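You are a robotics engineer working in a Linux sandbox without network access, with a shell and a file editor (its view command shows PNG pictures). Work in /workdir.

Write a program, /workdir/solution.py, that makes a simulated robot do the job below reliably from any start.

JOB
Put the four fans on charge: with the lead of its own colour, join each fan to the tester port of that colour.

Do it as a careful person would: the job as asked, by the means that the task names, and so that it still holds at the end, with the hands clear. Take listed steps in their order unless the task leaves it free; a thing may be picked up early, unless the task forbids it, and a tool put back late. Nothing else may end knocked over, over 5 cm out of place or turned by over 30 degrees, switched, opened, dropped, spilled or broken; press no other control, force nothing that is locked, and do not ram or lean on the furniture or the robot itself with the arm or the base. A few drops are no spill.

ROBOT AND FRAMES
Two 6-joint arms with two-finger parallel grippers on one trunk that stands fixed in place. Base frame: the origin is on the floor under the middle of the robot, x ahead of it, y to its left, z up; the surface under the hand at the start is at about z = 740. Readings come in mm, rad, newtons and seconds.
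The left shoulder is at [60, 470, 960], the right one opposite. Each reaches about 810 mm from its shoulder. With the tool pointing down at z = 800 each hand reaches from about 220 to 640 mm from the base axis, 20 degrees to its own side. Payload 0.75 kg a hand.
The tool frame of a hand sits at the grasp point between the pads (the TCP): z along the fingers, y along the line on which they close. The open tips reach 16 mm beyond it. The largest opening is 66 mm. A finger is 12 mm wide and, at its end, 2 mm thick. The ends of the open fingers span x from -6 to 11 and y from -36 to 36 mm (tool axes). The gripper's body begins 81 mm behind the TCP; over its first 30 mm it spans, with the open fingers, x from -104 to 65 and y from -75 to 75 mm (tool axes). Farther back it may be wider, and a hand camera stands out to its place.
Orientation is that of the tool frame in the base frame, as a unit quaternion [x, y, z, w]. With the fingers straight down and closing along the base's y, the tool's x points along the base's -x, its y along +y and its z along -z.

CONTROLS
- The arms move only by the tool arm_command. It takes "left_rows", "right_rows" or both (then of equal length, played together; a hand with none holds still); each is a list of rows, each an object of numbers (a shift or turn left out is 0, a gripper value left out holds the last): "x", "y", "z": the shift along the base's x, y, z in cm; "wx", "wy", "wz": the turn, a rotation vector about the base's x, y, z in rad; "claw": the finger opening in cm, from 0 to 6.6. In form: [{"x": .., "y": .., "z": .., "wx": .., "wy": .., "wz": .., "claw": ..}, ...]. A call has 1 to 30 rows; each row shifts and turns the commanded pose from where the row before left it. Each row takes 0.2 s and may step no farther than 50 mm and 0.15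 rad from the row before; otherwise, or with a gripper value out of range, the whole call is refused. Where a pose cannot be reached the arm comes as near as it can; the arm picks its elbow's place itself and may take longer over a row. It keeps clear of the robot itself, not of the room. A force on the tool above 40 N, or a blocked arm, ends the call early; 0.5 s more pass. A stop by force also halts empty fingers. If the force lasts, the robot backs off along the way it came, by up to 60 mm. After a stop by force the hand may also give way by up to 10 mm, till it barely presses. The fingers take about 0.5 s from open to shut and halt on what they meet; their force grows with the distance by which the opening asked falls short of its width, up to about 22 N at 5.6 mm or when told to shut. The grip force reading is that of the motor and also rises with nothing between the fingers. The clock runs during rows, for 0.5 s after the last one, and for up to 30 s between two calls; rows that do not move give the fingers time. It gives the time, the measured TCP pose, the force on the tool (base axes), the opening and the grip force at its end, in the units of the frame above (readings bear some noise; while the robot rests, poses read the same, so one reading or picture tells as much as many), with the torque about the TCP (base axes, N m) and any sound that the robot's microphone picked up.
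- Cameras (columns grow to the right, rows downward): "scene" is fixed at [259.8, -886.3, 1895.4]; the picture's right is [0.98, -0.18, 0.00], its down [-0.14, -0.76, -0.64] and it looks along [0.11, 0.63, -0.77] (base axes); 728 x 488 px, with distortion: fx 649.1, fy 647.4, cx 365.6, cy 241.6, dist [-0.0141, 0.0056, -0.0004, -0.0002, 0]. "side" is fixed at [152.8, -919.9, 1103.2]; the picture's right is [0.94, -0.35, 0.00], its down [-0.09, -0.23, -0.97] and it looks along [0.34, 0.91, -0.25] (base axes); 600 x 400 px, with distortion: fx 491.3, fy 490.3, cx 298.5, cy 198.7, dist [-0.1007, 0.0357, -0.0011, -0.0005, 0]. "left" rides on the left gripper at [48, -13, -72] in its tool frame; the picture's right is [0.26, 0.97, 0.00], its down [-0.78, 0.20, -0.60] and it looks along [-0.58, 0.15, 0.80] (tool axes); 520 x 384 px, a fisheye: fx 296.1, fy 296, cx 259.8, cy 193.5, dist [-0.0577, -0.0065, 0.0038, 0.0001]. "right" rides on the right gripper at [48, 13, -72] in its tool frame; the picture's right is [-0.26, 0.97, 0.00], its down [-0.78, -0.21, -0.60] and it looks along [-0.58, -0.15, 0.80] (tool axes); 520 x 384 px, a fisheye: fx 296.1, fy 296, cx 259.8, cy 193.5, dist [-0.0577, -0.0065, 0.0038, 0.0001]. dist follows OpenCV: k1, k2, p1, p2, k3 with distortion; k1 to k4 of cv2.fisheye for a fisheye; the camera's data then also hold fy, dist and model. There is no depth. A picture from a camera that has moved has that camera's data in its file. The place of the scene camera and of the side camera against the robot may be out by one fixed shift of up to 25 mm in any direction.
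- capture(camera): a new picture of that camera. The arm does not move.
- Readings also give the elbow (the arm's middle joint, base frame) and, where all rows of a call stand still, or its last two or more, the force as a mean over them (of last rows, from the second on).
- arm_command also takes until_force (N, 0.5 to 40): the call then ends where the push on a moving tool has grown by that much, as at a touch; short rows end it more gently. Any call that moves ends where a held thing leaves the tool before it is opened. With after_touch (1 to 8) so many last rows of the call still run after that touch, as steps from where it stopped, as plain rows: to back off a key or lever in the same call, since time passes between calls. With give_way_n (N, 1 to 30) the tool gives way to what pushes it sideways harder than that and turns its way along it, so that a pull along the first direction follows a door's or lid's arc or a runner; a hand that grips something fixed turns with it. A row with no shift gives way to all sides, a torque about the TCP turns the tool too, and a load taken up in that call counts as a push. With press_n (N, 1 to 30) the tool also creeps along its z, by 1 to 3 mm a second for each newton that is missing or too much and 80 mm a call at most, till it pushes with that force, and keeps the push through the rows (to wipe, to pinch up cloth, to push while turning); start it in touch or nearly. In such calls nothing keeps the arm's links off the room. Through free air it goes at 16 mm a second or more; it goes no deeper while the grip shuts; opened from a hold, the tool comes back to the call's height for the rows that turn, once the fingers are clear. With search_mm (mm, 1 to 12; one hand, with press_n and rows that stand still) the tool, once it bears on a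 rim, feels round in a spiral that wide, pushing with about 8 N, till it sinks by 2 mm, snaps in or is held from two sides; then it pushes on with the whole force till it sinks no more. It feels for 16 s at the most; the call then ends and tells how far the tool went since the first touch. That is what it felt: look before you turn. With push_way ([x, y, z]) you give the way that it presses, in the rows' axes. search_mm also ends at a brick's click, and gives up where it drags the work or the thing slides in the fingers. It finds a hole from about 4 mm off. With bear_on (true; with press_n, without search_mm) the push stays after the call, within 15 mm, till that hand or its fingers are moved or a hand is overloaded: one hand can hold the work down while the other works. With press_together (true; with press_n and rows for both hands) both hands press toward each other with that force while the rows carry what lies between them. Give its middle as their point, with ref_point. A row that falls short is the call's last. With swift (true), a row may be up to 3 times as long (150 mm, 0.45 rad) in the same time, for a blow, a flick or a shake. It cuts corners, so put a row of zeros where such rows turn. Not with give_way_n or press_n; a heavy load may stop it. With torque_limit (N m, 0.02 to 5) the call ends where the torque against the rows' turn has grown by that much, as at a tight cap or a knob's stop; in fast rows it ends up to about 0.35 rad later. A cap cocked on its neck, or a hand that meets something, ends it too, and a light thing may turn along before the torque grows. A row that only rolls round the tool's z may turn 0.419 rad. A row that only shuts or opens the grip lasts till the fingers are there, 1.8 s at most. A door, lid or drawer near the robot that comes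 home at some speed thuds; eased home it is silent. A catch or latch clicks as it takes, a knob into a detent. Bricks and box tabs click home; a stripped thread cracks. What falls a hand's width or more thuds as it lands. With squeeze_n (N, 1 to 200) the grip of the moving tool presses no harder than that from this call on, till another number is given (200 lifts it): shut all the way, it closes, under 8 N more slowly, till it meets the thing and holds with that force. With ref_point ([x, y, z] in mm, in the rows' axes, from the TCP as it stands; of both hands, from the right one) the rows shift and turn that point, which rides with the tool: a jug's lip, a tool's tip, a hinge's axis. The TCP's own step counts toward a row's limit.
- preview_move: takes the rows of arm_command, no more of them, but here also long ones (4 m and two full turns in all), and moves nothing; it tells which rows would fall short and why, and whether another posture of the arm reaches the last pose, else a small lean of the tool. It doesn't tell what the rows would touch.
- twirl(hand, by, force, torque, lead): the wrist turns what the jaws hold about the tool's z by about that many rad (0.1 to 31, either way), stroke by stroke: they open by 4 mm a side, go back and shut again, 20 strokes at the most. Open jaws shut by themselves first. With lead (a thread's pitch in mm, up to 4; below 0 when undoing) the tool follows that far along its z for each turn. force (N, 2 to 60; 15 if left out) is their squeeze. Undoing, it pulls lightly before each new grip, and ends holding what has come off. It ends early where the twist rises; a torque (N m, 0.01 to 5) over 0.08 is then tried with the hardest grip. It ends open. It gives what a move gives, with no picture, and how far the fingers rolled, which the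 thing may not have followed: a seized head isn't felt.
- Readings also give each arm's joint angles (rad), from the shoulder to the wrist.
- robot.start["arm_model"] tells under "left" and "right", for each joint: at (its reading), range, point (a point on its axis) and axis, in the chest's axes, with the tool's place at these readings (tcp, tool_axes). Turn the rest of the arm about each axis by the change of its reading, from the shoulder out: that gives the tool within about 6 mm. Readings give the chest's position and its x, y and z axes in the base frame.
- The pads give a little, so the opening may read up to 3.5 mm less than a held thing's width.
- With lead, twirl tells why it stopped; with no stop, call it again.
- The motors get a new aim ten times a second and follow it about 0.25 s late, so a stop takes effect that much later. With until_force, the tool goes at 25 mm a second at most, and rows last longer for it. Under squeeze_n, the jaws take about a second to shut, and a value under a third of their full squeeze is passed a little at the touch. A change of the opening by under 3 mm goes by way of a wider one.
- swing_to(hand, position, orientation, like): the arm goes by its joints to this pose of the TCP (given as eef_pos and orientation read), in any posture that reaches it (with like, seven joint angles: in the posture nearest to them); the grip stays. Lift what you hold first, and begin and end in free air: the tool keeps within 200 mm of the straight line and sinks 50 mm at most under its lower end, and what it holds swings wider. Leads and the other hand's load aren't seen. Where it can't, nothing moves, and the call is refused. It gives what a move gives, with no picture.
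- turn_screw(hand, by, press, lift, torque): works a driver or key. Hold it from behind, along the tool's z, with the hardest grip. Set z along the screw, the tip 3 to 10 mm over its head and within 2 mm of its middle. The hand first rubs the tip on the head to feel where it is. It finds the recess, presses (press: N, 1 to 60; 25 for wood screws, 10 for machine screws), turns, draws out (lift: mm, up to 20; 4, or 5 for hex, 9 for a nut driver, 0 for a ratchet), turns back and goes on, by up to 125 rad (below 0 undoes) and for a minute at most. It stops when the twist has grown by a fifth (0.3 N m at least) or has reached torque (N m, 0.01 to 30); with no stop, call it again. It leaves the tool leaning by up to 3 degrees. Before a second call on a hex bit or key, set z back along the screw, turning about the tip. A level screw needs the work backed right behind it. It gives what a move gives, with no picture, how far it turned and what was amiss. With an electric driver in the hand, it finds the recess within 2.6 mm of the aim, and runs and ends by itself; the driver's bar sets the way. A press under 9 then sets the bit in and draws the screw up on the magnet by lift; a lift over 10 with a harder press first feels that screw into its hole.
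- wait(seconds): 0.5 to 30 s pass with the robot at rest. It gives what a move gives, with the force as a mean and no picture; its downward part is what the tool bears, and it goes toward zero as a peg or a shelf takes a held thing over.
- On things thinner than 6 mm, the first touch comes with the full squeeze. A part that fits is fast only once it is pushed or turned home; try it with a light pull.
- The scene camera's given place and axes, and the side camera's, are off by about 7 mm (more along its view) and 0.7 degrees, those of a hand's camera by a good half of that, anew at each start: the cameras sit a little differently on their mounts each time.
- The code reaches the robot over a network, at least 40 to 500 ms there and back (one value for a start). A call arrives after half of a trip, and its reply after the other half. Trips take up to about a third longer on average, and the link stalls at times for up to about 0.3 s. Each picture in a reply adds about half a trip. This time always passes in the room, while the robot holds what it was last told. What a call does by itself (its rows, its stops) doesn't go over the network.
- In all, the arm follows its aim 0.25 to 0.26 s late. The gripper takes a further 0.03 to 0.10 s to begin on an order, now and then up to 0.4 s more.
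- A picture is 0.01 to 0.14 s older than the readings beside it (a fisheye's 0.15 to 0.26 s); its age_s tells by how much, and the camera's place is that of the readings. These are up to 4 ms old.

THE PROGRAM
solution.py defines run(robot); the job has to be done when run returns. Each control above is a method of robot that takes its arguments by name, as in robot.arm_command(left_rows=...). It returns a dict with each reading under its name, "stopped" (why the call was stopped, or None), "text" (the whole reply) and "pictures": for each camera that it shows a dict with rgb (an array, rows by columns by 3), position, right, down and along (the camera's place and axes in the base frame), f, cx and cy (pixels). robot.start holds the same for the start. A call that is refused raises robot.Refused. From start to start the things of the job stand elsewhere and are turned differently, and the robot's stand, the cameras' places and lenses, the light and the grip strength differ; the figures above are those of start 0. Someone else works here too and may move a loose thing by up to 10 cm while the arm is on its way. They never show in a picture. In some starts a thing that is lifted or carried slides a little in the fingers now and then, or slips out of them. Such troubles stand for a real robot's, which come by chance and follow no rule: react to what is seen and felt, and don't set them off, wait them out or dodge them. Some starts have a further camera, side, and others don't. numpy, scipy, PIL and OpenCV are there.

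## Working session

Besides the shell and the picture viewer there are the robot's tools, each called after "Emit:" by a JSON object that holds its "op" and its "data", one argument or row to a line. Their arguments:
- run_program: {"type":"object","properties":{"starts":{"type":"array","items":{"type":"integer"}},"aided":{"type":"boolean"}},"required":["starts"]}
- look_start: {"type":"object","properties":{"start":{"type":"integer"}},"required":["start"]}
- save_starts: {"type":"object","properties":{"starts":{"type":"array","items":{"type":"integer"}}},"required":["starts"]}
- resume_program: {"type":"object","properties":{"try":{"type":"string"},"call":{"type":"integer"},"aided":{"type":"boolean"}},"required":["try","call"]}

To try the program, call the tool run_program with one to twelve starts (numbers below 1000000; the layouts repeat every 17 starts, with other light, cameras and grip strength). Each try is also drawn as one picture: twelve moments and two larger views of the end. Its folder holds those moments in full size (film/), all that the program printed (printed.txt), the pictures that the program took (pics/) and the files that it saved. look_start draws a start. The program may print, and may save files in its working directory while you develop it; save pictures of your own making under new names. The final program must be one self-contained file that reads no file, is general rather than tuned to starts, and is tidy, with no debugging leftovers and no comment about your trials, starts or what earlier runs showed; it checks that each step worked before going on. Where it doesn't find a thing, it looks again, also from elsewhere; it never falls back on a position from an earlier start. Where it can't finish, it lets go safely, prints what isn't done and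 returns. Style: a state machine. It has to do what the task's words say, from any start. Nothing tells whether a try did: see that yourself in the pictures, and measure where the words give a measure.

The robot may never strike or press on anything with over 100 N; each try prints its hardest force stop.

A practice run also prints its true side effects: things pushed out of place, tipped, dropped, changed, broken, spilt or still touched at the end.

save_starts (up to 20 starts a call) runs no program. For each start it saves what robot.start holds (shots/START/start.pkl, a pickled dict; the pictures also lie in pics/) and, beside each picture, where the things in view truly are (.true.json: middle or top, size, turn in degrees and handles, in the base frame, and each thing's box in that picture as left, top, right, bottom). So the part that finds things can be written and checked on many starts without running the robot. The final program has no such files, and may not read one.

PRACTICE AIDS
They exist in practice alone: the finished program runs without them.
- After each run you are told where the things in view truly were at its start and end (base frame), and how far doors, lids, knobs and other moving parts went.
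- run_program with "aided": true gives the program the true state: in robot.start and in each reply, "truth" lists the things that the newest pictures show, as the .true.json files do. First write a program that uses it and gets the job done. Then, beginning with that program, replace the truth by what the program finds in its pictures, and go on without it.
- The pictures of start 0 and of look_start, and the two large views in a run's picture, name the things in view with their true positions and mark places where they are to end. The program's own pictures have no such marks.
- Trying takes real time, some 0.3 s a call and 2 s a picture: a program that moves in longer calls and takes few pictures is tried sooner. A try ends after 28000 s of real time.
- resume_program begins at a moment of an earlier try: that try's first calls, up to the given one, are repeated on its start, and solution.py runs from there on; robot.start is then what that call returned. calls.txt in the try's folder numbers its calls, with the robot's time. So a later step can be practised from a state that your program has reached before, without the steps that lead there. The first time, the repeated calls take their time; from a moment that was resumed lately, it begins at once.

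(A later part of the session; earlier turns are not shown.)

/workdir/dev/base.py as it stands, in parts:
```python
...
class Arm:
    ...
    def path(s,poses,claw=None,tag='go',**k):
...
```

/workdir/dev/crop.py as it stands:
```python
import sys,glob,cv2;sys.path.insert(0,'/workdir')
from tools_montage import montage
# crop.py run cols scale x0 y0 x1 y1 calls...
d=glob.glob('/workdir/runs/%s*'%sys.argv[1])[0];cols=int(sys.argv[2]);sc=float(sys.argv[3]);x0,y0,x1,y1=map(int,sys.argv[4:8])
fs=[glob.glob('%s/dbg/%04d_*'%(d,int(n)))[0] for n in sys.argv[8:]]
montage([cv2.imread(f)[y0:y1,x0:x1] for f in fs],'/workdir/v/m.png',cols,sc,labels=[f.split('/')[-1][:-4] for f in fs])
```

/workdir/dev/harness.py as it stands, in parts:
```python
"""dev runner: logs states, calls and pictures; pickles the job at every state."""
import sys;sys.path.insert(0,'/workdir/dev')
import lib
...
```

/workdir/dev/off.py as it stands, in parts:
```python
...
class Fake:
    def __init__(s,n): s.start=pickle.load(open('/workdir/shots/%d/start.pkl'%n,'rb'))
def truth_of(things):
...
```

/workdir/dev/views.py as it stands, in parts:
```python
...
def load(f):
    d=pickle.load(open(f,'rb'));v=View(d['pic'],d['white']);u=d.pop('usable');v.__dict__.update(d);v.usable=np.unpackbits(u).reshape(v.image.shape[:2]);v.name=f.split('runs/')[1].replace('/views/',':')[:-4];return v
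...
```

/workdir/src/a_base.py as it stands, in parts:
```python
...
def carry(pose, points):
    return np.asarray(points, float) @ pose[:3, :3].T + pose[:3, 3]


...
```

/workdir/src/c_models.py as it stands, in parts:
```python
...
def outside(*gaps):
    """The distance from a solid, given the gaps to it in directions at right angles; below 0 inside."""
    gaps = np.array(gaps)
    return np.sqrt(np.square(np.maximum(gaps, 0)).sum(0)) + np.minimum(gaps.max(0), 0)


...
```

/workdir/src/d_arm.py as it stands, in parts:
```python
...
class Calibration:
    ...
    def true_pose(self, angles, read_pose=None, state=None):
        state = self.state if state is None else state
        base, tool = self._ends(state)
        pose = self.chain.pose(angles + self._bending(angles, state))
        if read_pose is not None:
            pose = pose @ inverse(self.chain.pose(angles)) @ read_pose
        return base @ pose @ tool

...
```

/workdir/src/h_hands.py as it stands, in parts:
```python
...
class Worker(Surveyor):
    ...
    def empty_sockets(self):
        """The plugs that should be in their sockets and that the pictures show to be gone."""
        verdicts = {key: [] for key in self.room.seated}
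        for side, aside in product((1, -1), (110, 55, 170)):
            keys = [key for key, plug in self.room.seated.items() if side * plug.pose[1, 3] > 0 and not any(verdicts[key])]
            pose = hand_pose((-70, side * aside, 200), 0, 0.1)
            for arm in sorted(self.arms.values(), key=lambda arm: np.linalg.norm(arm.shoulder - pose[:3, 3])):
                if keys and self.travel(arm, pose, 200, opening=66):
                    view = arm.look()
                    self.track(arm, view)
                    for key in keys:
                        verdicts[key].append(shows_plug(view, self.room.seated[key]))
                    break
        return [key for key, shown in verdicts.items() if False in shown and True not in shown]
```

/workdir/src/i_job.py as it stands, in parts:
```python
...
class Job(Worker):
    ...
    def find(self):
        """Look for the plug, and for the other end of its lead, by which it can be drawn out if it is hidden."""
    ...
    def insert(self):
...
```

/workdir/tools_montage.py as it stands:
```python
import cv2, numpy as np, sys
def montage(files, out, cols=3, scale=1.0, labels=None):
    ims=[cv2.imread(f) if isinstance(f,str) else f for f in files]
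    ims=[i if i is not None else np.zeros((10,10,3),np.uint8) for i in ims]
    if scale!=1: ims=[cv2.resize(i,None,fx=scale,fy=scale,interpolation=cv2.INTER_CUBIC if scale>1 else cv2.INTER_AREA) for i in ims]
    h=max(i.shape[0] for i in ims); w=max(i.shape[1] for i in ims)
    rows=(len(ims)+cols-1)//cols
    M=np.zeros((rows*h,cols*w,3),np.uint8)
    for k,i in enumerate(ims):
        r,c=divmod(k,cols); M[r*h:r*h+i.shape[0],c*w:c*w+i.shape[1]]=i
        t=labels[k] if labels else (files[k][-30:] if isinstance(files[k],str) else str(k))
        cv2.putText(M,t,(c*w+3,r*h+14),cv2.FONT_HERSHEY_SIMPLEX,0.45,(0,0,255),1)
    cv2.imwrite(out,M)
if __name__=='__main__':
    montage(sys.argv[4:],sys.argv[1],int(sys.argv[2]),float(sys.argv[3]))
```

```bash
cd /workdir; grep -rh "out of reach" runs/*/printed.txt runs/*/out.txt 2>/dev/null | cut -c1-500 | sort | uniq | head -5; python3 - <<'E'
import pickle,glob,sys
sys.path.insert(0,'/workdir/dev')
from lib import *
import lib,builtins
for n in (56,104,151,198,205,206,352,358,429,430):
    f=glob.glob('/workdir/runs/042_start74/ck/%04d.pkl'%n)
    if not f: continue
    job,name=pickle.load(open(f[0],'rb'))
    a=job.arms['left' if n<139 else 'right']
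    print(n,name,a.reply['text'][:420].replace('\n',' | '));print('   cmd',a.command[:3,3],'read',a.read_pose[:3,3],'bias',a.bias*100,'q',a.angles)
E
```

```text
56 relocate clock: 114.2 | left_eef_pos: [278.0, 176.4, 789.8] | left_orientation: [-0.01, 0.958, 0.007, 0.287] | left_ft_force: [0.4, -1.0, 1.1] | left_wrist_torque: [0.08, -0.03, 0.07] | left_width: 14.9 | left_finger_force: 31.4 | left_joint angles: [1.222, 0.38, 0.0, 2.236, -1.087, 0.63, 2.182] | left_elbow: [115.4, 311.4, 1215.9] | left hand out of reach, approached as far as the arm can: row 15 (row 15: the arm would meet the robot's body; 
   cmd [280.22 172.47 796.64] read [278.  176.4 789.8] bias [-0.09  0.19 -0.52  1.14  0.45 -1.09] q [ 1.22  0.38  2.24 -1.09  0.63  2.18]
104 relocate clock: 229.8 | left_eef_pos: [272.5, 97.8, 799.0] | left_orientation: [-0.006, 0.96, 0.003, 0.281] | left_ft_force: [-0.9, 3.8, 4.5] | left_wrist_torque: [0.03, 0.24, 0.0] | left_width: 15.0 | left_finger_force: 31.0 | left_joint angles: [1.299, 0.494, 0.0, 1.944, -0.869, 0.752, 1.979] | left_elbow: [111.8, 286.0, 1193.4] | left hand out of reach, approached as far as the arm can: row 4 (row 4: the arm would meet the robot's body; sho
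   cmd [272.53  96.53 805.73] read [272.5  97.8 799. ] bias [ 0.29  0.27  0.94 -0.42  0.12  0.28] q [ 1.3   0.49  1.94 -0.87  0.75  1.98]
151 relocate clock: 332.4 | left_eef_pos: [305.9, 411.3, 1050.7] | left_orientation: [-0.009, 1.0, 0.001, -0.003] | left_ft_force: [0.6, 0.4, -0.4] | left_wrist_torque: [-0.02, 0.02, -0.02] | left_width: 65.9 | left_finger_force: 0.0 | left_joint angles: [0.236, -0.347, 0.0, 1.957, 0.0, 1.538, 0.251] | left_elbow: [15.6, 482.2, 1259.5] | right_eef_pos: [274.6, -72.3, 799.6] | right_orientation: [-0.053, 0.956, 0.034, 0.285] | right_ft_force: [-1.2, -3
   cmd [273.07 -67.6  808.26] read [274.6 -72.3 799.6] bias [ 0.59  0.14  0.46  0.03 -0.33  0.73] q [ 1.3   0.5   1.92 -0.93  0.66  1.93]
198 find clock: 457.9 | left_eef_pos: [306.0, 411.2, 1050.5] | left_orientation: [-0.009, 1.0, 0.002, -0.003] | left_ft_force: [-0.6, -1.3, -0.3] | left_wrist_torque: [-0.02, 0.0, 0.0] | left_width: 65.9 | left_finger_force: 0.0 | left_joint angles: [0.236, -0.346, 0.0, 1.957, -0.002, 1.536, 0.253] | left_elbow: [15.1, 480.1, 1264.0] | right_eef_pos: [271.6, -375.9, 812.4] | right_orientation: [0.905, 0.201, 0.057, -0.37] | right_ft_force: [3.6, 0
   cmd [ 270.58 -375.22  813.34] read [ 271.6 -375.9  812.4] bias [ 0.21  0.41  0.64  0.01 -0.35  0.35] q [-0.2   0.22  2.58  1.02  0.9   1.62]
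205 approach clock: 489.7 | left_eef_pos: [306.0, 411.2, 1050.5] | left_orientation: [-0.009, 1.0, 0.002, -0.003] | left_ft_force: [-1.0, -0.5, -0.5] | left_wrist_torque: [0.0, -0.01, 0.03] | left_width: 65.9 | left_finger_force: 0.0 | left_joint angles: [0.236, -0.346, 0.0, 1.957, -0.002, 1.536, 0.253] | left_elbow: [15.1, 480.1, 1264.0] | right_eef_pos: [258.7, -396.7, 817.4] | right_orientation: [0.93, -0.167, -0.027, -0.326] | right_ft_force: [-0.
   cmd [ 257.37 -395.27  817.93] read [ 258.7 -396.7  817.4] bias [-0.12  0.85  0.69  0.69  0.21 -1.  ] q [-0.26  0.08  2.69  1.01  0.8   2.35]
206 approach clock: 491.4 | left_eef_pos: [306.0, 411.2, 1050.5] | left_orientation: [-0.009, 1.0, 0.002, -0.003] | left_ft_force: [-0.6, 0.7, 0.8] | left_wrist_torque: [0.01, 0.01, -0.02] | left_width: 65.9 | left_finger_force: 0.0 | left_joint angles: [0.236, -0.346, 0.0, 1.957, -0.002, 1.536, 0.253] | left_elbow: [15.1, 480.1, 1264.0] | right_eef_pos: [259.0, -396.9, 817.5] | right_orientation: [0.93, -0.166, -0.028, -0.326] | right_ft_force: [-1.4
   cmd [ 257.68 -395.46  818.04] read [ 259.  -396.9  817.5] bias [-0.12  0.85  0.69  0.69  0.21 -1.  ] q [-0.26  0.08  2.68  1.01  0.8   2.36]
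352 relocate clock: 805.7 | left_eef_pos: [306.0, 411.2, 1050.4] | left_orientation: [-0.009, 1.0, 0.002, -0.003] | left_ft_force: [1.1, 0.5, -0.5] | left_wrist_torque: [-0.05, 0.02, -0.03] | left_width: 65.9 | left_finger_force: 0.1 | left_joint angles: [0.236, -0.346, 0.0, 1.957, -0.002, 1.536, 0.253] | left_elbow: [15.1, 480.1, 1264.0] | right_eef_pos: [258.0, 13.0, 793.6] | right_orientation: [0.008, 0.956, 0.02, 0.293] | right_ft_force: [17.7, 5.
   cmd [266.99  16.63 850.95] read [258.   13.  793.6] bias [ -3.5   -9.24  -1.45  11.05   4.06 -16.61] q [ 1.39  0.74  1.49 -0.76  0.92  1.88]
358 approach clock: 822.2 | left_eef_pos: [306.0, 411.2, 1050.4] | left_orientation: [-0.009, 1.0, 0.002, -0.003] | left_ft_force: [-0.8, 0.4, 0.0] | left_wrist_torque: [0.02, 0.01, -0.01] | left_width: 65.9 | left_finger_force: 0.1 | left_joint angles: [0.236, -0.346, 0.0, 1.957, -0.002, 1.536, 0.253] | left_elbow: [15.1, 480.1, 1264.0] | right_eef_pos: [334.7, -322.9, 847.4] | right_orientation: [0.323, 0.903, -0.073, 0.274] | right_ft_force: [0.3, 
   cmd [ 340.5 -325.3  856.3] read [ 334.7 -322.9  847.4] bias [ -3.5   -9.24  -1.45  11.05   4.06 -16.61] q [ 0.84  0.11  2.36 -0.86  0.79  2.19]
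429 approach clock: 956.1 | left_eef_pos: [306.0, 411.2, 1050.4] | left_orientation: [-0.009, 1.0, 0.002, -0.003] | left_ft_force: [0.7, -0.1, -1.0] | left_wrist_torque: [-0.02, 0.0, 0.01] | left_width: 65.9 | left_finger_force: 0.0 | left_joint angles: [0.236, -0.346, 0.0, 1.957, -0.002, 1.536, 0.253] | left_elbow: [15.1, 480.1, 1264.0] | right_eef_pos: [341.1, -263.8, 764.2] | right_orientation: [-0.617, 0.742, 0.067, 0.252] | right_ft_force: [0.1, 
   cmd [ 377.71 -255.81  813.2 ] read [ 341.1 -263.8  764.2] bias [ -3.5   -9.24  -1.45  11.05   4.06 -16.61] q [ 0.51  0.35  2.47  2.19  0.27 -3.03]
430 approach clock: 958.6 | left_eef_pos: [306.0, 411.2, 1050.4] | left_orientation: [-0.009, 1.0, 0.002, -0.003] | left_ft_force: [0.1, 0.5, 1.0] | left_wrist_torque: [-0.01, -0.01, 0.01] | left_width: 65.9 | left_finger_force: 0.1 | left_joint angles: [0.236, -0.346, 0.0, 1.957, -0.002, 1.536, 0.253] | left_elbow: [15.1, 480.1, 1264.0] | right_eef_pos: [339.8, -264.5, 764.6] | right_orientation: [-0.65, 0.717, 0.055, 0.246] | right_ft_force: [-0.6, 
   cmd [ 375.37 -255.68  813.12] read [ 339.8 -264.5  764.6] bias [ -3.5   -9.24  -1.45  11.05   4.06 -16.61] q [ 0.51  0.34  2.46  2.12  0.25 -3.04]
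```

```bash
cd /workdir && python3 - <<'E'
import pickle,glob,sys
sys.path.insert(0,'/workdir/dev')
from lib import *
for n in (56,104,151,172,198,205,206,233,279,299,352,429,430):
    f=glob.glob('/workdir/runs/042_start74/ck/%04d.pkl'%n)
    if not f: continue
    job,name=pickle.load(open(f[0],'rb'))
    a=job.arms['left' if n<139 else 'right']
    t=a.reply['text'];i=t.find('hand out of reach')
    print(n,name,t[i:i+520].replace('\n',' | '))
    pose=a.calibration.true_pose(a.angles);body=carry(pose,HAND_BODY);g=outside(body[:,0]-job.room.stand_edge,body[:,2]-STAND_TOP+TABLE_Z)
    rb=carry(a.read_pose,HAND_BODY);g2=outside(rb[:,0]-195,rb[:,2]-835)
    print('    stand gap true',g.min().round(1),'read',g2.min().round(1),rb[g2.argmin()],HAND_BODY[g2.argmin()],'edge',job.room.stand_edge)
E
sed -n '/call 311 /,/call 358 /p' runs/042_start74/out.txt | cut -c1-200
```

```text
56 relocate hand out of reach, approached as far as the arm can: row 15 (row 15: the arm would meet the robot's body; short by 8.0 mm and 0.0 rad) | right_eef_pos: [303.0, -451.0, 1046.0] | right_orientation: [0.001, 0.999, -0.027, 0.033] | right_ft_force: [1.7, 0.4, 0.2] | right_wrist_torque: [0.02, -0.01, 0.01] | right_width: 65.9 | right_finger_force: 0.0 | right_joint angles: [0.127, -0.421, 0.0, 2.035, -0.061, 1.47, 0.134] | right_elbow: [-9.7, -474.6, 1258.4] | left joints allow a turn about the tool's z of: [0.0, -0.524] | chest position: 
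    stand gap true -12.1 read -13.2 [178.37 149.84 821.81] [ 66. -24. -82.] edge -171.84011860880105
104 relocate hand out of reach, approached as far as the arm can: row 4 (row 4: the arm would meet the robot's body; short by 14.0 mm and 0.0 rad) | right_eef_pos: [302.4, -451.2, 1047.5] | right_orientation: [0.002, 0.999, -0.026, 0.037] | right_ft_force: [-0.7, -0.4, 0.1] | right_wrist_torque: [0.04, 0.01, -0.02] | right_width: 65.9 | right_finger_force: 0.0 | right_joint angles: [0.127, -0.426, 0.0, 2.035, -0.063, 1.468, 0.136] | right_elbow: [-9.9, -479.6, 1259.2] | left joints allow a turn about the tool's z of: [0.0, -0.698] | chest position
    stand gap true -10.3 read -11.8 [183.18 120.58 815.68] [ 66.  24. -62.] edge -171.84011860880105
151 relocate hand out of reach, approached as far as the arm can: row 14 (row 14: the arm would meet the robot's body; short by 24.0 mm and 0.052 rad) | right joints allow a turn about the tool's z of: [0.873, 0.0] | chest position: [0.0, 0.2, 959.7] | chest axes: [[1.0, 0.0, 0.0], [0.0, 1.0, 0.0], [0.0, 0.0, 1.0]] | stops so far: 3, the hardest at 44 N
    stand gap true -1.2 read -12.0 [182.43 -98.86 822.99] [ 66.  -14.4 -72. ] edge -171.84011860880105
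172 relocate hand out of reach, approached as far as the arm can: row 9 (row 9: the arm would meet the robot's body; short by 14.0 mm and 0.017 rad) | right joints allow a turn about the tool's z of: [0.698, 0.0] | chest position: [0.0, 0.2, 959.7] | chest axes: [[1.0, 0.0, 0.0], [0.0, 1.0, 0.0], [0.0, 0.0, 1.0]] | stops so far: 4, the hardest at 44 N
    stand gap true -1.0 read -14.6 [180.42 -37.81 819.25] [ 66.  24. -62.] edge -171.84011860880105
198 find hand out of reach, approached as far as the arm can: row 3 (row 3: the arm would meet the robot's body; short by 2.0 mm and 0.07 rad) | right joints allow a turn about the tool's z of: [1.396, -4.538] | chest position: [0.0, 0.2, 959.7] | chest axes: [[1.0, 0.0, 0.0], [0.0, 1.0, 0.0], [0.0, 0.0, 1.0]] | stops so far: 5, the hardest at 44 N
    stand gap true 13.2 read 6.5 [ 189.63 -489.21  841.49] [-103.94   21.    -95.71] edge -171.84011860880105
205 approach hand out of reach, approached as far as the arm can: row 12 (row 12: the arm would meet the robot's body; short by 2.0 mm and 0.087 rad) | right joints allow a turn about the tool's z of: [0.698, 0.0] | chest position: [0.0, 0.2, 959.7] | chest axes: [[1.0, 0.0, 0.0], [0.0, 1.0, 0.0], [0.0, 0.0, 1.0]] | stops so far: 5, the hardest at 44 N
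    stand gap true 29.6 read 14.2 [ 208.64 -494.36  838.97] [-22.  75. -80.] edge -171.84011860880105
206 approach hand out of reach, approached as far as the arm can: row 1 (row 1: the arm would meet the robot's body; short by 1.0 mm and 0.087 rad) | right joints allow a turn about the tool's z of: [0.698, 0.0] | chest position: [0.0, 0.2, 959.7] | chest axes: [[1.0, 0.0, 0.0], [0.0, 1.0, 0.0], [0.0, 0.0, 1.0]] | stops so far: 5, the hardest at 44 N
    stand gap true 30.2 read 14.8 [ 209.22 -494.7   839.09] [-22.  75. -80.] edge -171.84011860880105
233 relocate hand out of reach, approached as far as the arm can: row 27 (row 27: the arm would meet the robot's body; short by 11.0 mm and 0.0 rad) | right joints allow a turn about the tool's z of: [0.698, 0.0] | chest position: [0.0, 0.2, 959.7] | chest axes: [[1.0, 0.0, 0.0], [0.0, 1.0, 0.0], [0.0, 0.0, 1.0]] | stops so far: 5, the hardest at 44 N
    stand gap true -2.7 read -15.8 [179.19  31.53 815.14] [ 66.  24. -62.] edge -171.84011860880105
279 relocate hand out of reach, approached as far as the arm can: row 27 (row 27: the arm would meet the robot's body; short by 11.0 mm and 0.0 rad) | right joints allow a turn about the tool's z of: [0.698, 0.0] | chest position: [0.0, 0.2, 959.7] | chest axes: [[1.0, 0.0, 0.0], [0.0, 1.0, 0.0], [0.0, 0.0, 1.0]] | stops so far: 5, the hardest at 44 N
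    stand gap true -0.3 read -13.2 [181.8   36.96 821.36] [ 66.  24. -72.] edge -171.84011860880105
299 relocate hand out of reach, approached as far as the arm can: row 27 (row 27: the arm would meet the robot's body; short by 29.0 mm and 0.017 rad) | right joints allow a turn about the tool's z of: [0.698, 0.0] | chest position: [0.0, 0.2, 959.7] | chest axes: [[1.0, 0.0, 0.0], [0.0, 1.0, 0.0], [0.0, 0.0, 1.0]] | stops so far: 5, the hardest at 44 N
    stand gap true -1.7 read -12.3 [182.73  37.17 816.78] [ 66.  24. -62.] edge -171.84011860880105
352 relocate hand out of reach, approached as far as the arm can: row 2 (row 2: the arm would meet the robot's body; short by 11.0 mm and 0.017 rad) | right joints allow a turn about the tool's z of: [0.175, 0.0] | chest position: [0.0, 0.2, 959.7] | chest axes: [[1.0, 0.0, 0.0], [0.0, 1.0, 0.0], [0.0, 0.0, 1.0]] | stops so far: 5, the hardest at 44 N
    stand gap true -16.3 read -26.5 [168.51 -11.27 806.93] [ 66. -24. -62.] edge -171.84011860880105
429 approach hand out of reach, approached as far as the arm can: row 11 (row 11: joint 6 at its end (1 is at the shoulder); short by 2.0 mm and 0.07 rad) | right joints allow a turn about the tool's z of: [6.109, 0.0] | chest position: [0.0, 0.3, 959.7] | chest axes: [[1.0, 0.0, 0.0], [0.0, 1.0, -0.0001], [0.0, 0.0001, 1.0]] | stops so far: 6, the hardest at 44 N
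    stand gap true 57.9 read 39.5 [ 234.53 -313.8   834.11] [  24.   75. -112.] edge -171.84011860880105
430 approach hand out of reach, approached as far as the arm can: row 2 (row 2: joint 6 at its end (1 is at the shoulder); short by 2.0 mm and 0.087 rad) | right joints allow a turn about the tool's z of: [6.109, 0.0] | chest position: [0.0, 0.2, 959.7] | chest axes: [[1.0, 0.0, 0.0], [0.0, 1.0, 0.0], [0.0, 0.0, 1.0]] | stops so far: 6, the hardest at 44 N
    stand gap true 58.1 read 40.6 [ 235.56 -319.68  834.12] [  24.   75. -112.] edge -171.84011860880105
== pick call 311 t=738 ('blue', 'wide') sb 7.0 bw [  -5.  -475.7    7.2] ypr[-64.7   9.9   0.9] s0.92 d121 deliver right c0.4
  straddle bw [  -6.2 -474.4    7.6] ypr[-68.1  10.3  -2.5] s0.55 d102 tip [  -1.14 -470.27    3.41] rel [-1.93  6.21  3.41] F [1.6 0.4 2.1]
  grasp True w 14.9 hand roll 3
  lifted w 14.9 [-3.2 -0.   4.3] ypr[-0.  -7.3  0. ]
== deliver call 323 t=756 ('blue', 'wide') sb 7.0 
  go right True goal [-82. -42.  25.] miss [  0.  -4. -19.] q [ 1.34  0.73  1.43 -0.62  0.88  1.64]
== insert call 324 t=765 ('blue', 'wide') sb 7.0 
  track 325 True 76 78 [-0.18 -0.08  0.11]
  held 325 True [ 0.6 -0.6  4.7] ypr[ 0.5  1.2 -0.4] s0.88 w 14.8
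  track 328 True 64 64 [-0.17 -0.23 -0.41]
  held 328 True [ 0.7 -0.5  4.8] ypr[ 0.5  1.2 -0.7] s0.87 w 14.8
    creep [-5.7  1.8  0.4] F [-1.9 -4.8  1.9] w 14.8
    creep [-2.2  1.3  0.4] F [-1.5 -5.6  2. ] w 14.8
    creep [ 1.8  1.1 -0.7] F [-4.5 -6.   2.6] w 14.8
    push [ 2.   1.6 -0.9] F [-6.2 -2.4  2.2] w 14.8
    push [ 2.   1.9 -1.2] F [-11.3  -4.8   2.1] w 14.8
    push [ 2.1  2.  -1.3] F [-16.4  -5.8   2. ] w 14.8
  push_home False held ('blue', 'wide')
   !call 337 stopped None heard None reach
  track 338 True 61 63 [-0.04  0.37  0.37]
  held 338 True [ 0.4 -0.4  4.9] ypr[ 0.4  0.5 -0.9] s0.93 w 14.8
   !call 339 stopped None heard None reach
   !call 341 stopped None heard None reach
   !call 342 stopped None heard None reach
  track 343 True 61 63 [-0.04  0.38  0.11]
  held 343 True [ 0.4 -0.4  4.9] ypr[ 0.4  0.4 -1. ] s0.93 w 14.8
   !call 344 stopped None heard None reach
   !call 347 stopped None heard None reach
  track 348 True 44 45 [-0.    0.19 -0.16]
  held 348 True [ 0.2 -0.3  5.1] ypr[ 0.3  0.7 -1.1] s0.87 w 14.8
   !call 349 stopped None heard None reach
   !call 352 stopped None heard None reach
== relocate call 352 t=806 ('blue', 'wide') sb 8.0 
  handy 0.0 [  -5.  -400.     5.2] ypr[-45.   0.   0.]
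  go right True goal [ -54. -350.   57.] miss [ 33. -11.  17.] q [ 1.13  0.29  2.36 -0.82  0.79  2.49]
   !call 355 stopped stopped in row 4 (right hand): the force on the tool passed its limit at 40 N (the readings are from after the stop); the commanded pose is now the measured one heard None 
== choose call 358 t=822 ('blue', 'wide') sb 8.5 
```

```bash
cd /workdir && python3 - <<'E'
import re,glob,numpy as np
rows=[]
for f in glob.glob('runs/04[2]*/out.txt')+glob.glob('runs/028*/out.txt')+glob.glob('runs/037*/out.txt'):
    L=open(f).read().split('\n')
    for i,l in enumerate(L):
        if l.startswith('  straddle') and 'None' not in l:
            F=[float(x) for x in re.findall(r'-?\d+\.?\d*',l.split(' F ')[1])];tip=[float(x) for x in re.findall(r'-?\d+\.?\d*(?:e[-+]\d+)?',l.split('tip')[1].split('rel')[0])]
            st='stopped in' in L[i+1]
            rows.append((st,F[2],np.linalg.norm(F),*tip))
            if st:print(f[5:17],F,tip,L[i+1][40:130],L[i+2])
r=np.array(rows);print(len(r))
for lo,hi in((-99,2),(2,4),(4,6),(6,8),(8,10),(10,14),(14,99)):
    m=(r[:,1]>lo)&(r[:,1]<=hi);print(lo,hi,m.sum(),r[m,0].sum(),'tipz',r[m,5].mean().round(1))
E
python3 - <<'E'
import pickle,glob,sys
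sys.path.insert(0,'/workdir/dev')
from lib import *
for d in sorted(glob.glob('/workdir/runs/042*')):
    B=[]
    for f in sorted(glob.glob(d+'/ck/*.pkl'))[3::5]:
        job,name=pickle.load(open(f,'rb'));B+=[a.bias for a in job.arms.values()]
    print(d[-7:],np.abs(B).max(0)*1000,np.std(B,0)*1000)
E
bash dev/brief.sh 042_start79 0 620 | cut -c1-330
```

```text
042_start79/ [-9.7, 5.2, 12.8] [-62.23, 180.8, 1.3] ft hand): the force on the tool passed its limit at 40 N (the readings are from after the    grasp True w 14.7 hand roll 0
042_start74/ [-12.9, -2.8, 18.4] [49.39, 427.34, 1.86] ft hand): the force on the tool passed its limit at 44 N (the readings are from after the    grasp True w 15.0 hand roll 0
042_start74/ [-14.9, 0.2, 15.4] [68.71, 367.05, 0.88] eft hand): the force on the tool passed its limit at 40 N (the readings are from after the   grasp True w 14.9 hand roll 0
042_start74/ [-8.3, -7.4, 12.2] [8.57, -252.34, 1.47] ight hand): the force on the tool passed its limit at 40 N (the readings are from after th   grasp True w 15.1 hand roll 0
042_start74/ [-7.7, -7.8, 15.5] [-50.14, -270.58, 1.46] ight hand): the force on the tool passed its limit at 40 N (the readings are from after th   grasp True w 14.7 hand roll 0
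042_start77/ [-2.5, 1.9, 4.3] [-53.66, 173.42, 1.53] ft hand): the force on the tool passed its limit at 40 N (the readings are from after the    grasp True w 15.2 hand roll 0
037_start51/ [-3.9, -0.8, 7.5] [-56.2, 472.5, 0.55] eft hand): the force on the tool passed its limit at 40 N (the readings are from after the   grasp False w 8.2 hand roll 0
037_start51/ [-4.7, -1.2, 10.1] [-100.03, 443.73, 0.32] eft hand): the force on the tool passed its limit at 40 N (the readings are from after the   grasp False w 24.5 hand roll 0
037_start51/ [-2.0, 0.1, 5.3] [-151.93, 442.74, 0.5] eft hand): the force on the tool passed its limit at 40 N (the readings are from after the   grasp False w 8.9 hand roll 0
037_start51/ [-5.1, 0.6, 11.4] [-126.06, 441.53, 0.51] left hand): the force on the tool passed its limit at 40 N (the readings are from after th   grasp False w 7.4 hand roll 0
272
-99 2 116 0.0 tipz 1.3
2 4 50 0.0 tipz 0.9
4 6 39 2.0 tipz 0.7
6 8 16 1.0 tipz 0.8
8 10 21 0.0 tipz 1.0
10 14 21 4.0 tipz 1.2
14 99 9 3.0 tipz 2.2
start73 [4.12 4.4  7.19 6.39 4.05 6.45] [1.5  1.67 3.22 3.04 1.78 3.19]
start74 [ 35.02  92.37  27.64 110.49  40.64 166.11] [14.71 44.56 13.64 51.83 22.99 74.35]
start76 [ 4.22  6.51  7.3  12.86 10.12  8.23] [2.52 2.25 2.97 4.68 3.45 4.59]
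start77 [ 4.61 13.49 17.25 12.9  11.85 12.46] [2.04 6.64 7.05 5.66 5.09 6.62]
start78 [ 2.44  3.87  4.29  8.83  5.33 10.25] [1.09 2.01 2.92 2.62 2.62 2.44]
start79 [15.05 31.96 17.78 35.51 42.51 36.18] [ 3.45 11.99  4.78 11.46  7.84 13.34]
start80 [2.82 6.19 4.31 6.5  5.5  5.08] [1.34 2.39 2.14 2.19 1.98 2.91]
start81 [3.64 6.06 4.41 4.13 4.92 8.34] [1.42 2.22 1.76 1.74 2.49 2.79]
#### 042_start79
goFAIL[-100, -60, 150]....
35 gw(0.0) A35[gw -60,184,4 y-4]. pick38[-60,181,4 y-4 s1.00 del l] !43:STOP g14.7 draw_out IN
63 pw(0.0) A63[pw 63,422,4 y-20]. pick65[62,419,5 y-22 s0.97 del l] g14.6 IN
89 yw(0.0) A89[yw -69,-170,5 y19]. pick92[-70,-169,3 y18 s0.94 del r] g14.9 MISS IN
138 bw(0.0) A138[bw 95,-317,5 y14]. pick140[96,-317,4 y14 s1.00 rel r] g14.7 relocate147 handy[-105,-25 y90]
153 bw(0.5).. A159[bw -102,-24,4 y91]. pick162[-102,-26,7 y90 s0.78 del l] g14.7 IN.....
202 yn(0.0) A202[yn -58,-204,5 y-10]. pick204[-53,-215,2 y-8 s0.94 del l] NOSTRADDLE.....
234 yn(1.0) A234[yn -55,-214,2 y-8]. pick236[-54,-214,3 y-8 s0.88 del l] g12.2 IN.....
279 bn(0.0) A279[bn 42,-290,3 y-36].. shows:bnF.....
296 bn(0.5) A296[bn -52,-94,4 y23]. A298[bn -126,-26,6 y146 p-4 r45].. A304[bn -243,70,3 y16].. A309[bn -282,195,3 y18].....
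320 bn(6.0) A320[bn -63,-76,4 y-38]. pick323[-70,-77,10 y-17 p14 r10 s0.68 del r] g11.7 BADHOLD332[11,5 p22] relocate332 handy[None].....
349 bn(7.5) A349[bn -45,-78,9 y4 p21 r13].. A354[bn -46,-79,6 y4].. pick362[-45,-78,9 y1 p22 r0 s0.66 rel r] g11.8@11 relocate369 handy[None] restart375 g15.1 !383:pop unplug draw_outFAIL IN.....
409 bn(0.0) A409[bn -44,-82,3 y12]. pick413[-44,-81,8 y6 p22 r-1 s0.92 del r] g11.8 BADHOLD425[13,7 p18] IN.....
456 pn(0.0) A456[pn -67,245,11 y38 p4 r-64]. pick458[-67,244,8 y37 p2 r-65 s0.92 del l] g7.5 A477[pn -69,242,10 y37 p6 r-70]. pick479[-68,241,13 y41 p25 r-80 s0.89 rel l] g7.4 relocate486 wring.....
509 pn(0.7) A509[pn -92,354,4 y66]. pick511[-94,347,8 y67 s0.86 del l] g12.2 BADHOLD523[15,4 p12] BADHOLD527[14,4 p12] relocate527 handy[-30,350 y68].....
543 pn(2.2) A543[pn -35,348,5 y64]. pick545[-37,345,6 y64 s0.82 del l] g11.9 IN.....
578 gn(0.0).................
614 gn(3.0)............
END seated 8 calls 1079 t 2238.8 {('blue', 'wide'): 0.5, ('yellow', 'narrow'): 1, ('blue', 'narrow'): 0, ('purple', 'narrow'): 7.5, ('green', 'narrow'): 0}
```

```bash
cd /workdir && bash dev/brief.sh 042_start79 612 1100 | cut -c1-400; python3 dev/crop.py 042_start79 4 0.38 0 0 1040 768 $(ls runs/042_start79/dbg | sed 's/_.*//' | awk '$1>=192 && $1<=330' | tr '\n' ' ' | sed 's/\b0//g' | cut -d' ' -f1-60 | tr ' ' '\n' | awk 'NR%2==1' | head -24 | tr '\n' ' ')
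```

```text
#### 042_start79
614 gn(3.0).................
650 gn(6.0)............ restart675 g14.9 !683:pop unplug !684:pop draw_out IN inspect701 shows:pwT shows:pnF shows:gwT shows:pnN shows:pnF shows:ywT shows:bwT.....
721 pn(3.2)...... A733[pn -85,432,7 y104 p4 r92]. pick735[-85,429,10 y106 p10 r96 s0.84 del l] g7.8 A749[pn -84,428,11 y106 p11 r98]. pick756[-84,433,6 y112 p1 r90 s0.85 rel l] g7.2 relocate763 wring.
778 pn(3.9) A778[pn -171,356,4 y113]. pick783[-172,355,7 y113 p1 r-37 s0.89 del l] NOSTRADDLE.
804 pn(4.9) A804[pn -170,357,4 y115]. pick809[-170,354,9 y113 p2 r-38 s0.78 del l] !822:STOP NOSTRADDLE gomiss[-4, -8, 6].
828 pn(5.9) A828[pn -169,358,3 y114]. free830[-170,356,7 y114 p5 r-32 s0.88 fre l] drag[-76, 360].
836 pn(6.4) A836[pn -166,358,5 y117]. pick839[-168,359,6 y118 p6 r-20 s0.89 rel l] g12.0 relocate851 handy[-105,400 y90].
859 pn(6.9) A859[pn -111,398,8 y91 p-6 r127]. pick864[-111,398,8 y90 p1 r-36 s0.89 del l] !867:STOP NOSTRADDLE.
873 pn(7.9) A873[pn -111,399,5 y91]. pick878[-111,398,8 y90 p1 r-36 s0.86 del l] !881:STOP NOSTRADDLE restart884 g14.7 !892:pop unplug draw_out IN.
913 pn(0.0) A913[pn -79,413,5 y73]. pick918[-80,410,10 y70 p3 r-35 s0.75 del l] !921:STOP NOSTRADDLE.
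927 pn(1.0) A927[pn -80,412,8 y71 p-17 r10]. pick932[-80,412,7 y69 p0 r-37 s0.85 del l] !935:STOP NOSTRADDLE.
941 pn(2.0) A941[pn -81,412,8 y72]. free943[-80,412,7 y68 p1 r-37 s0.92 fre l] drag[10, 413].
949 pn(2.5) A949[pn -75,416,3 y66]. pick954[-75,416,8 y66 p1 r-42 s0.92 del l] !957:STOP NOSTRADDLE.
963 pn(3.5) A963[pn -76,415,7 y69]. pick968[-75,415,8 y66 p1 r-42 s0.92 del l] !971:STOP NOSTRADDLE.
977 pn(4.5) A977[pn -76,415,7 y69]. free979[-75,416,8 y66 p4 r-43 s0.89 fre l] drag[14, 417].
985 pn(5.0) A985[pn -73,419,4 y66]. pick990[-72,419,8 y66 p2 r-39 s0.86 del l] !993:STOP NOSTRADDLE.
999 pn(6.0) A999[pn -73,418,8 y67 p-6 r128]. pick1004[-73,418,9 y66 p3 r-42 s0.92 del l] !1007:STOP NOSTRADDLE.
1013 pn(7.0) A1013[pn -72,419,6 y68]. free1015[-73,417,10 y65 s0.90 fre l] drag[17, 420].
1021 pn(7.5) A1021[pn 14,419,5 y64]. pick1023[14,418,8 y64 s0.89 del l] g11.7 IN
1048 gn(0.0) A1048[gn -73,497,3 y96]. pick1050[-73,495,4 y96 s1.00 del l] g12.0 IN inspect1073 shows:gwT shows:pwT shows:ywT shows:bwT finish1078
END seated 8 calls 1079 t 2238.8 {('blue', 'wide'): 0.5, ('yellow', 'narrow'): 1, ('blue', 'narrow'): 0, ('purple', 'narrow'): 7.5, ('green', 'narrow'): 0}
```

View /workdir/v/m.png

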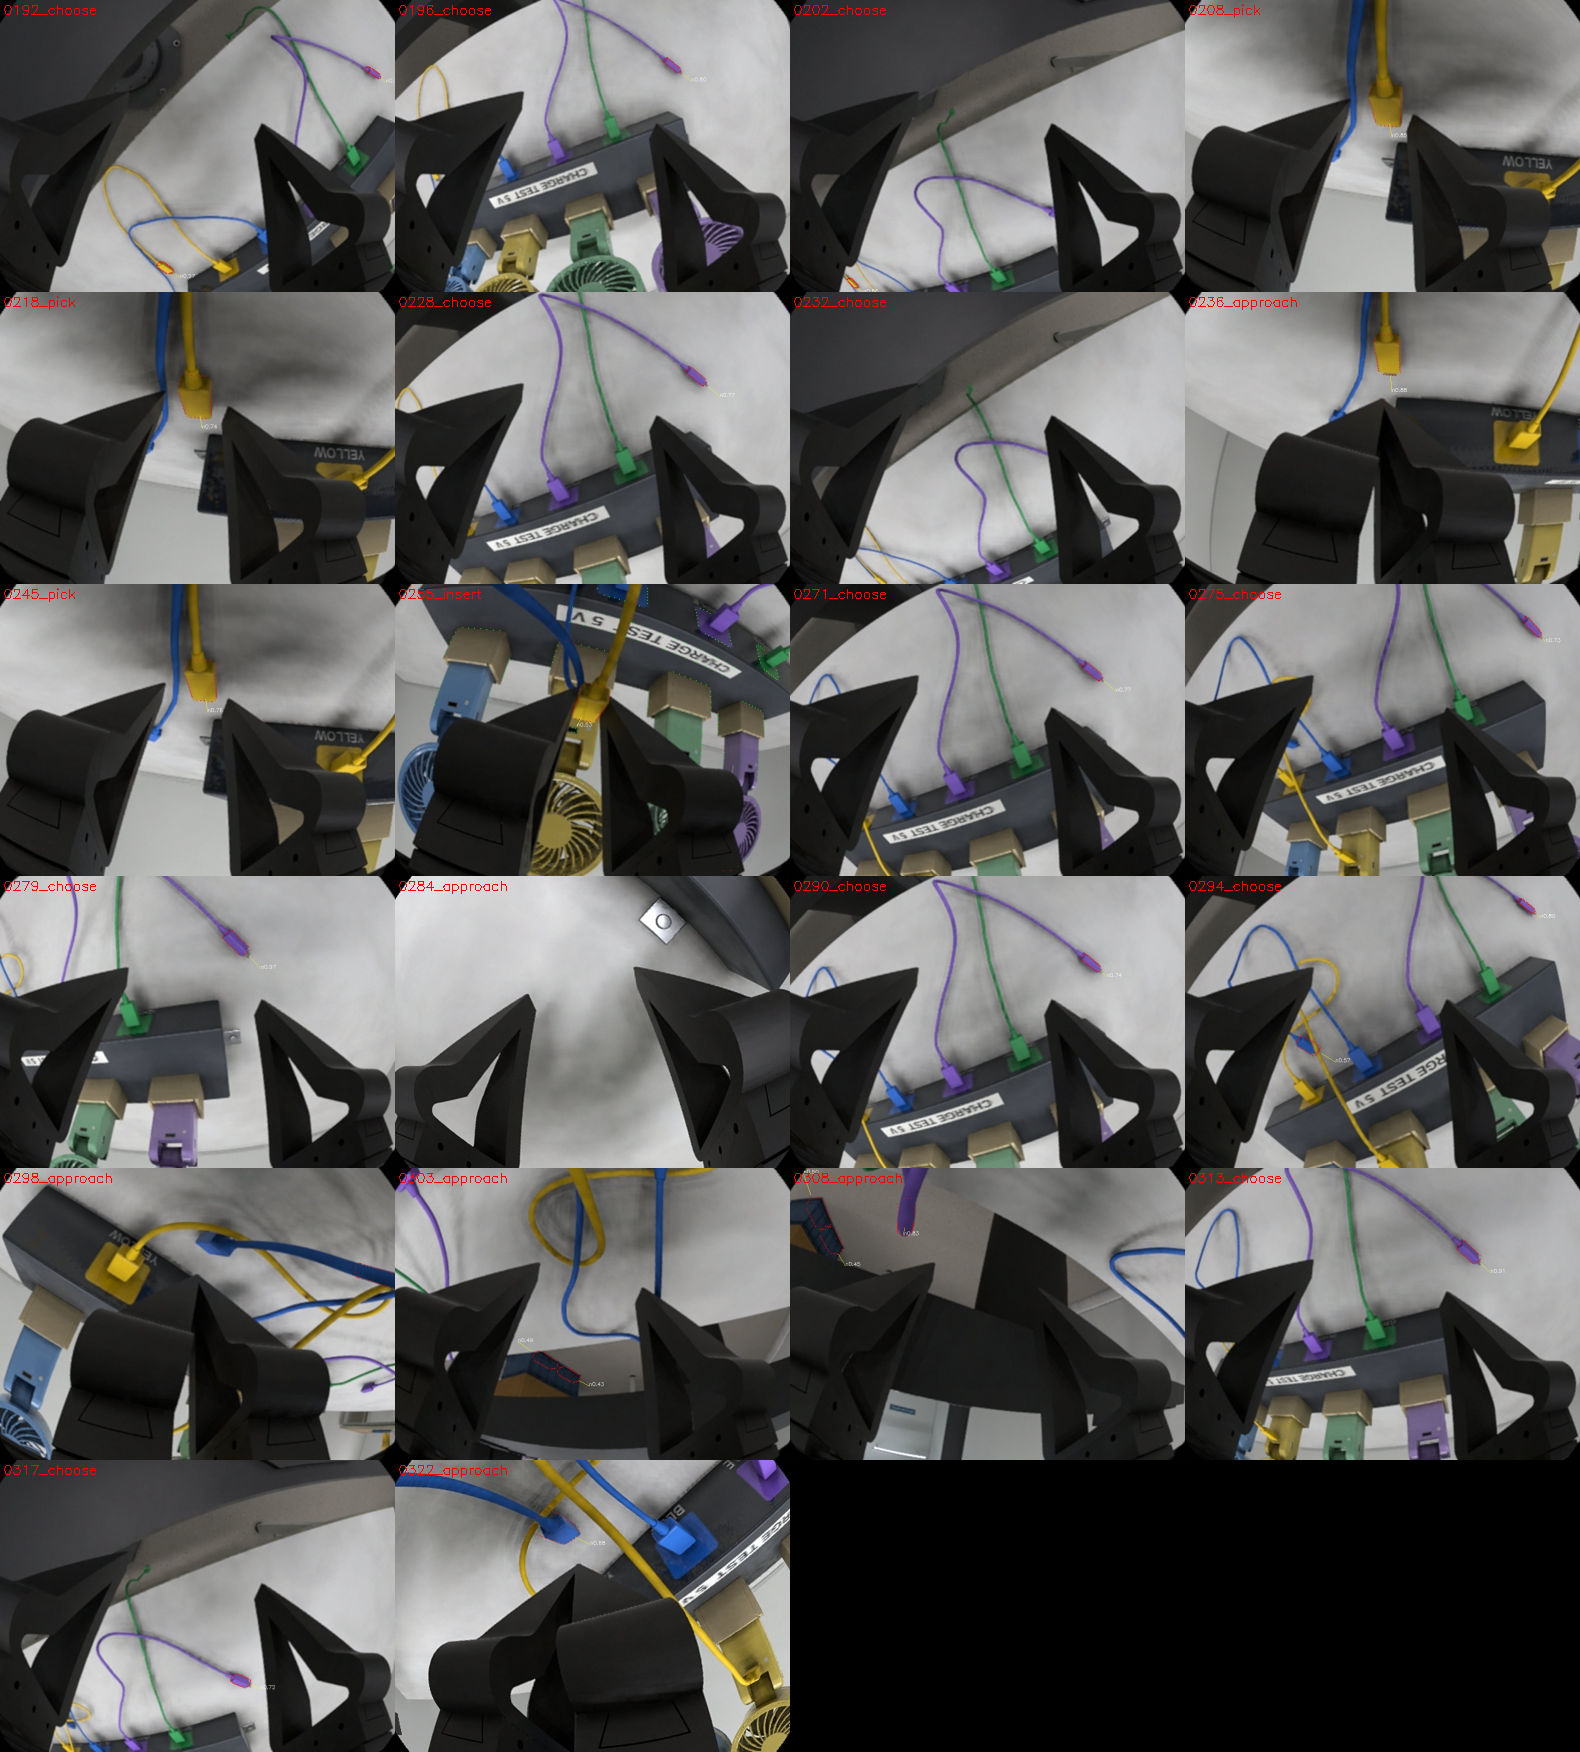

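```bash
cd /workdir && ls shots | tr '\n' ' '; python3 - <<'E'
import sys;sys.path.insert(0,'/workdir/dev')
from lib import *
ims=[]
for s in (0,6,7,11,14,1):
    st=pickle.load(open('/workdir/shots/%d/start.pkl'%s,'rb'));p=st['pictures']['scene']
    im=cv2.resize(p['rgb'][...,::-1],None,fx=2,fy=2)
    R=np.array([p[k] for k in('right','down','along')]);K=np.array([[p['f'],0,p['cx']],[0,p.get('fy',p['f']),p['cy']],[0,0,1]])
    def pr(P):
        L=(np.array(P,float)-p['position'])@R.T
        return cv2.projectPoints(L,np.zeros(3),np.zeros(3),K,np.array(p['dist'],float))[0][:,0]*2
    for x,z,c in((230,740,(0,0,255)),(195,835,(0,255,0))):
        for u in pr([(x,y,z) for y in range(-700,701,50)]):cv2.circle(im,tuple(int(v) for v in u),2,c,-1)
    for y in(-600,600):
        for u in pr([(x,y,740) for x in range(230,800,50)]):cv2.circle(im,tuple(int(v) for v in u),2,(255,0,0),-1)
    cv2.putText(im,str(s),(420,130),0,1,(0,255,255),2)
    ims.append(cv2.resize(im[100:976,400:1300],None,fx=.65,fy=.65,interpolation=cv2.INTER_AREA))
cv2.imwrite('/workdir/v/m.png',np.vstack([np.hstack(ims[:3]),np.hstack(ims[3:])]))
E
```

```text
0 1 10 11 12 13 14 15 16 2 3 4 5 6 7 8 9 
```

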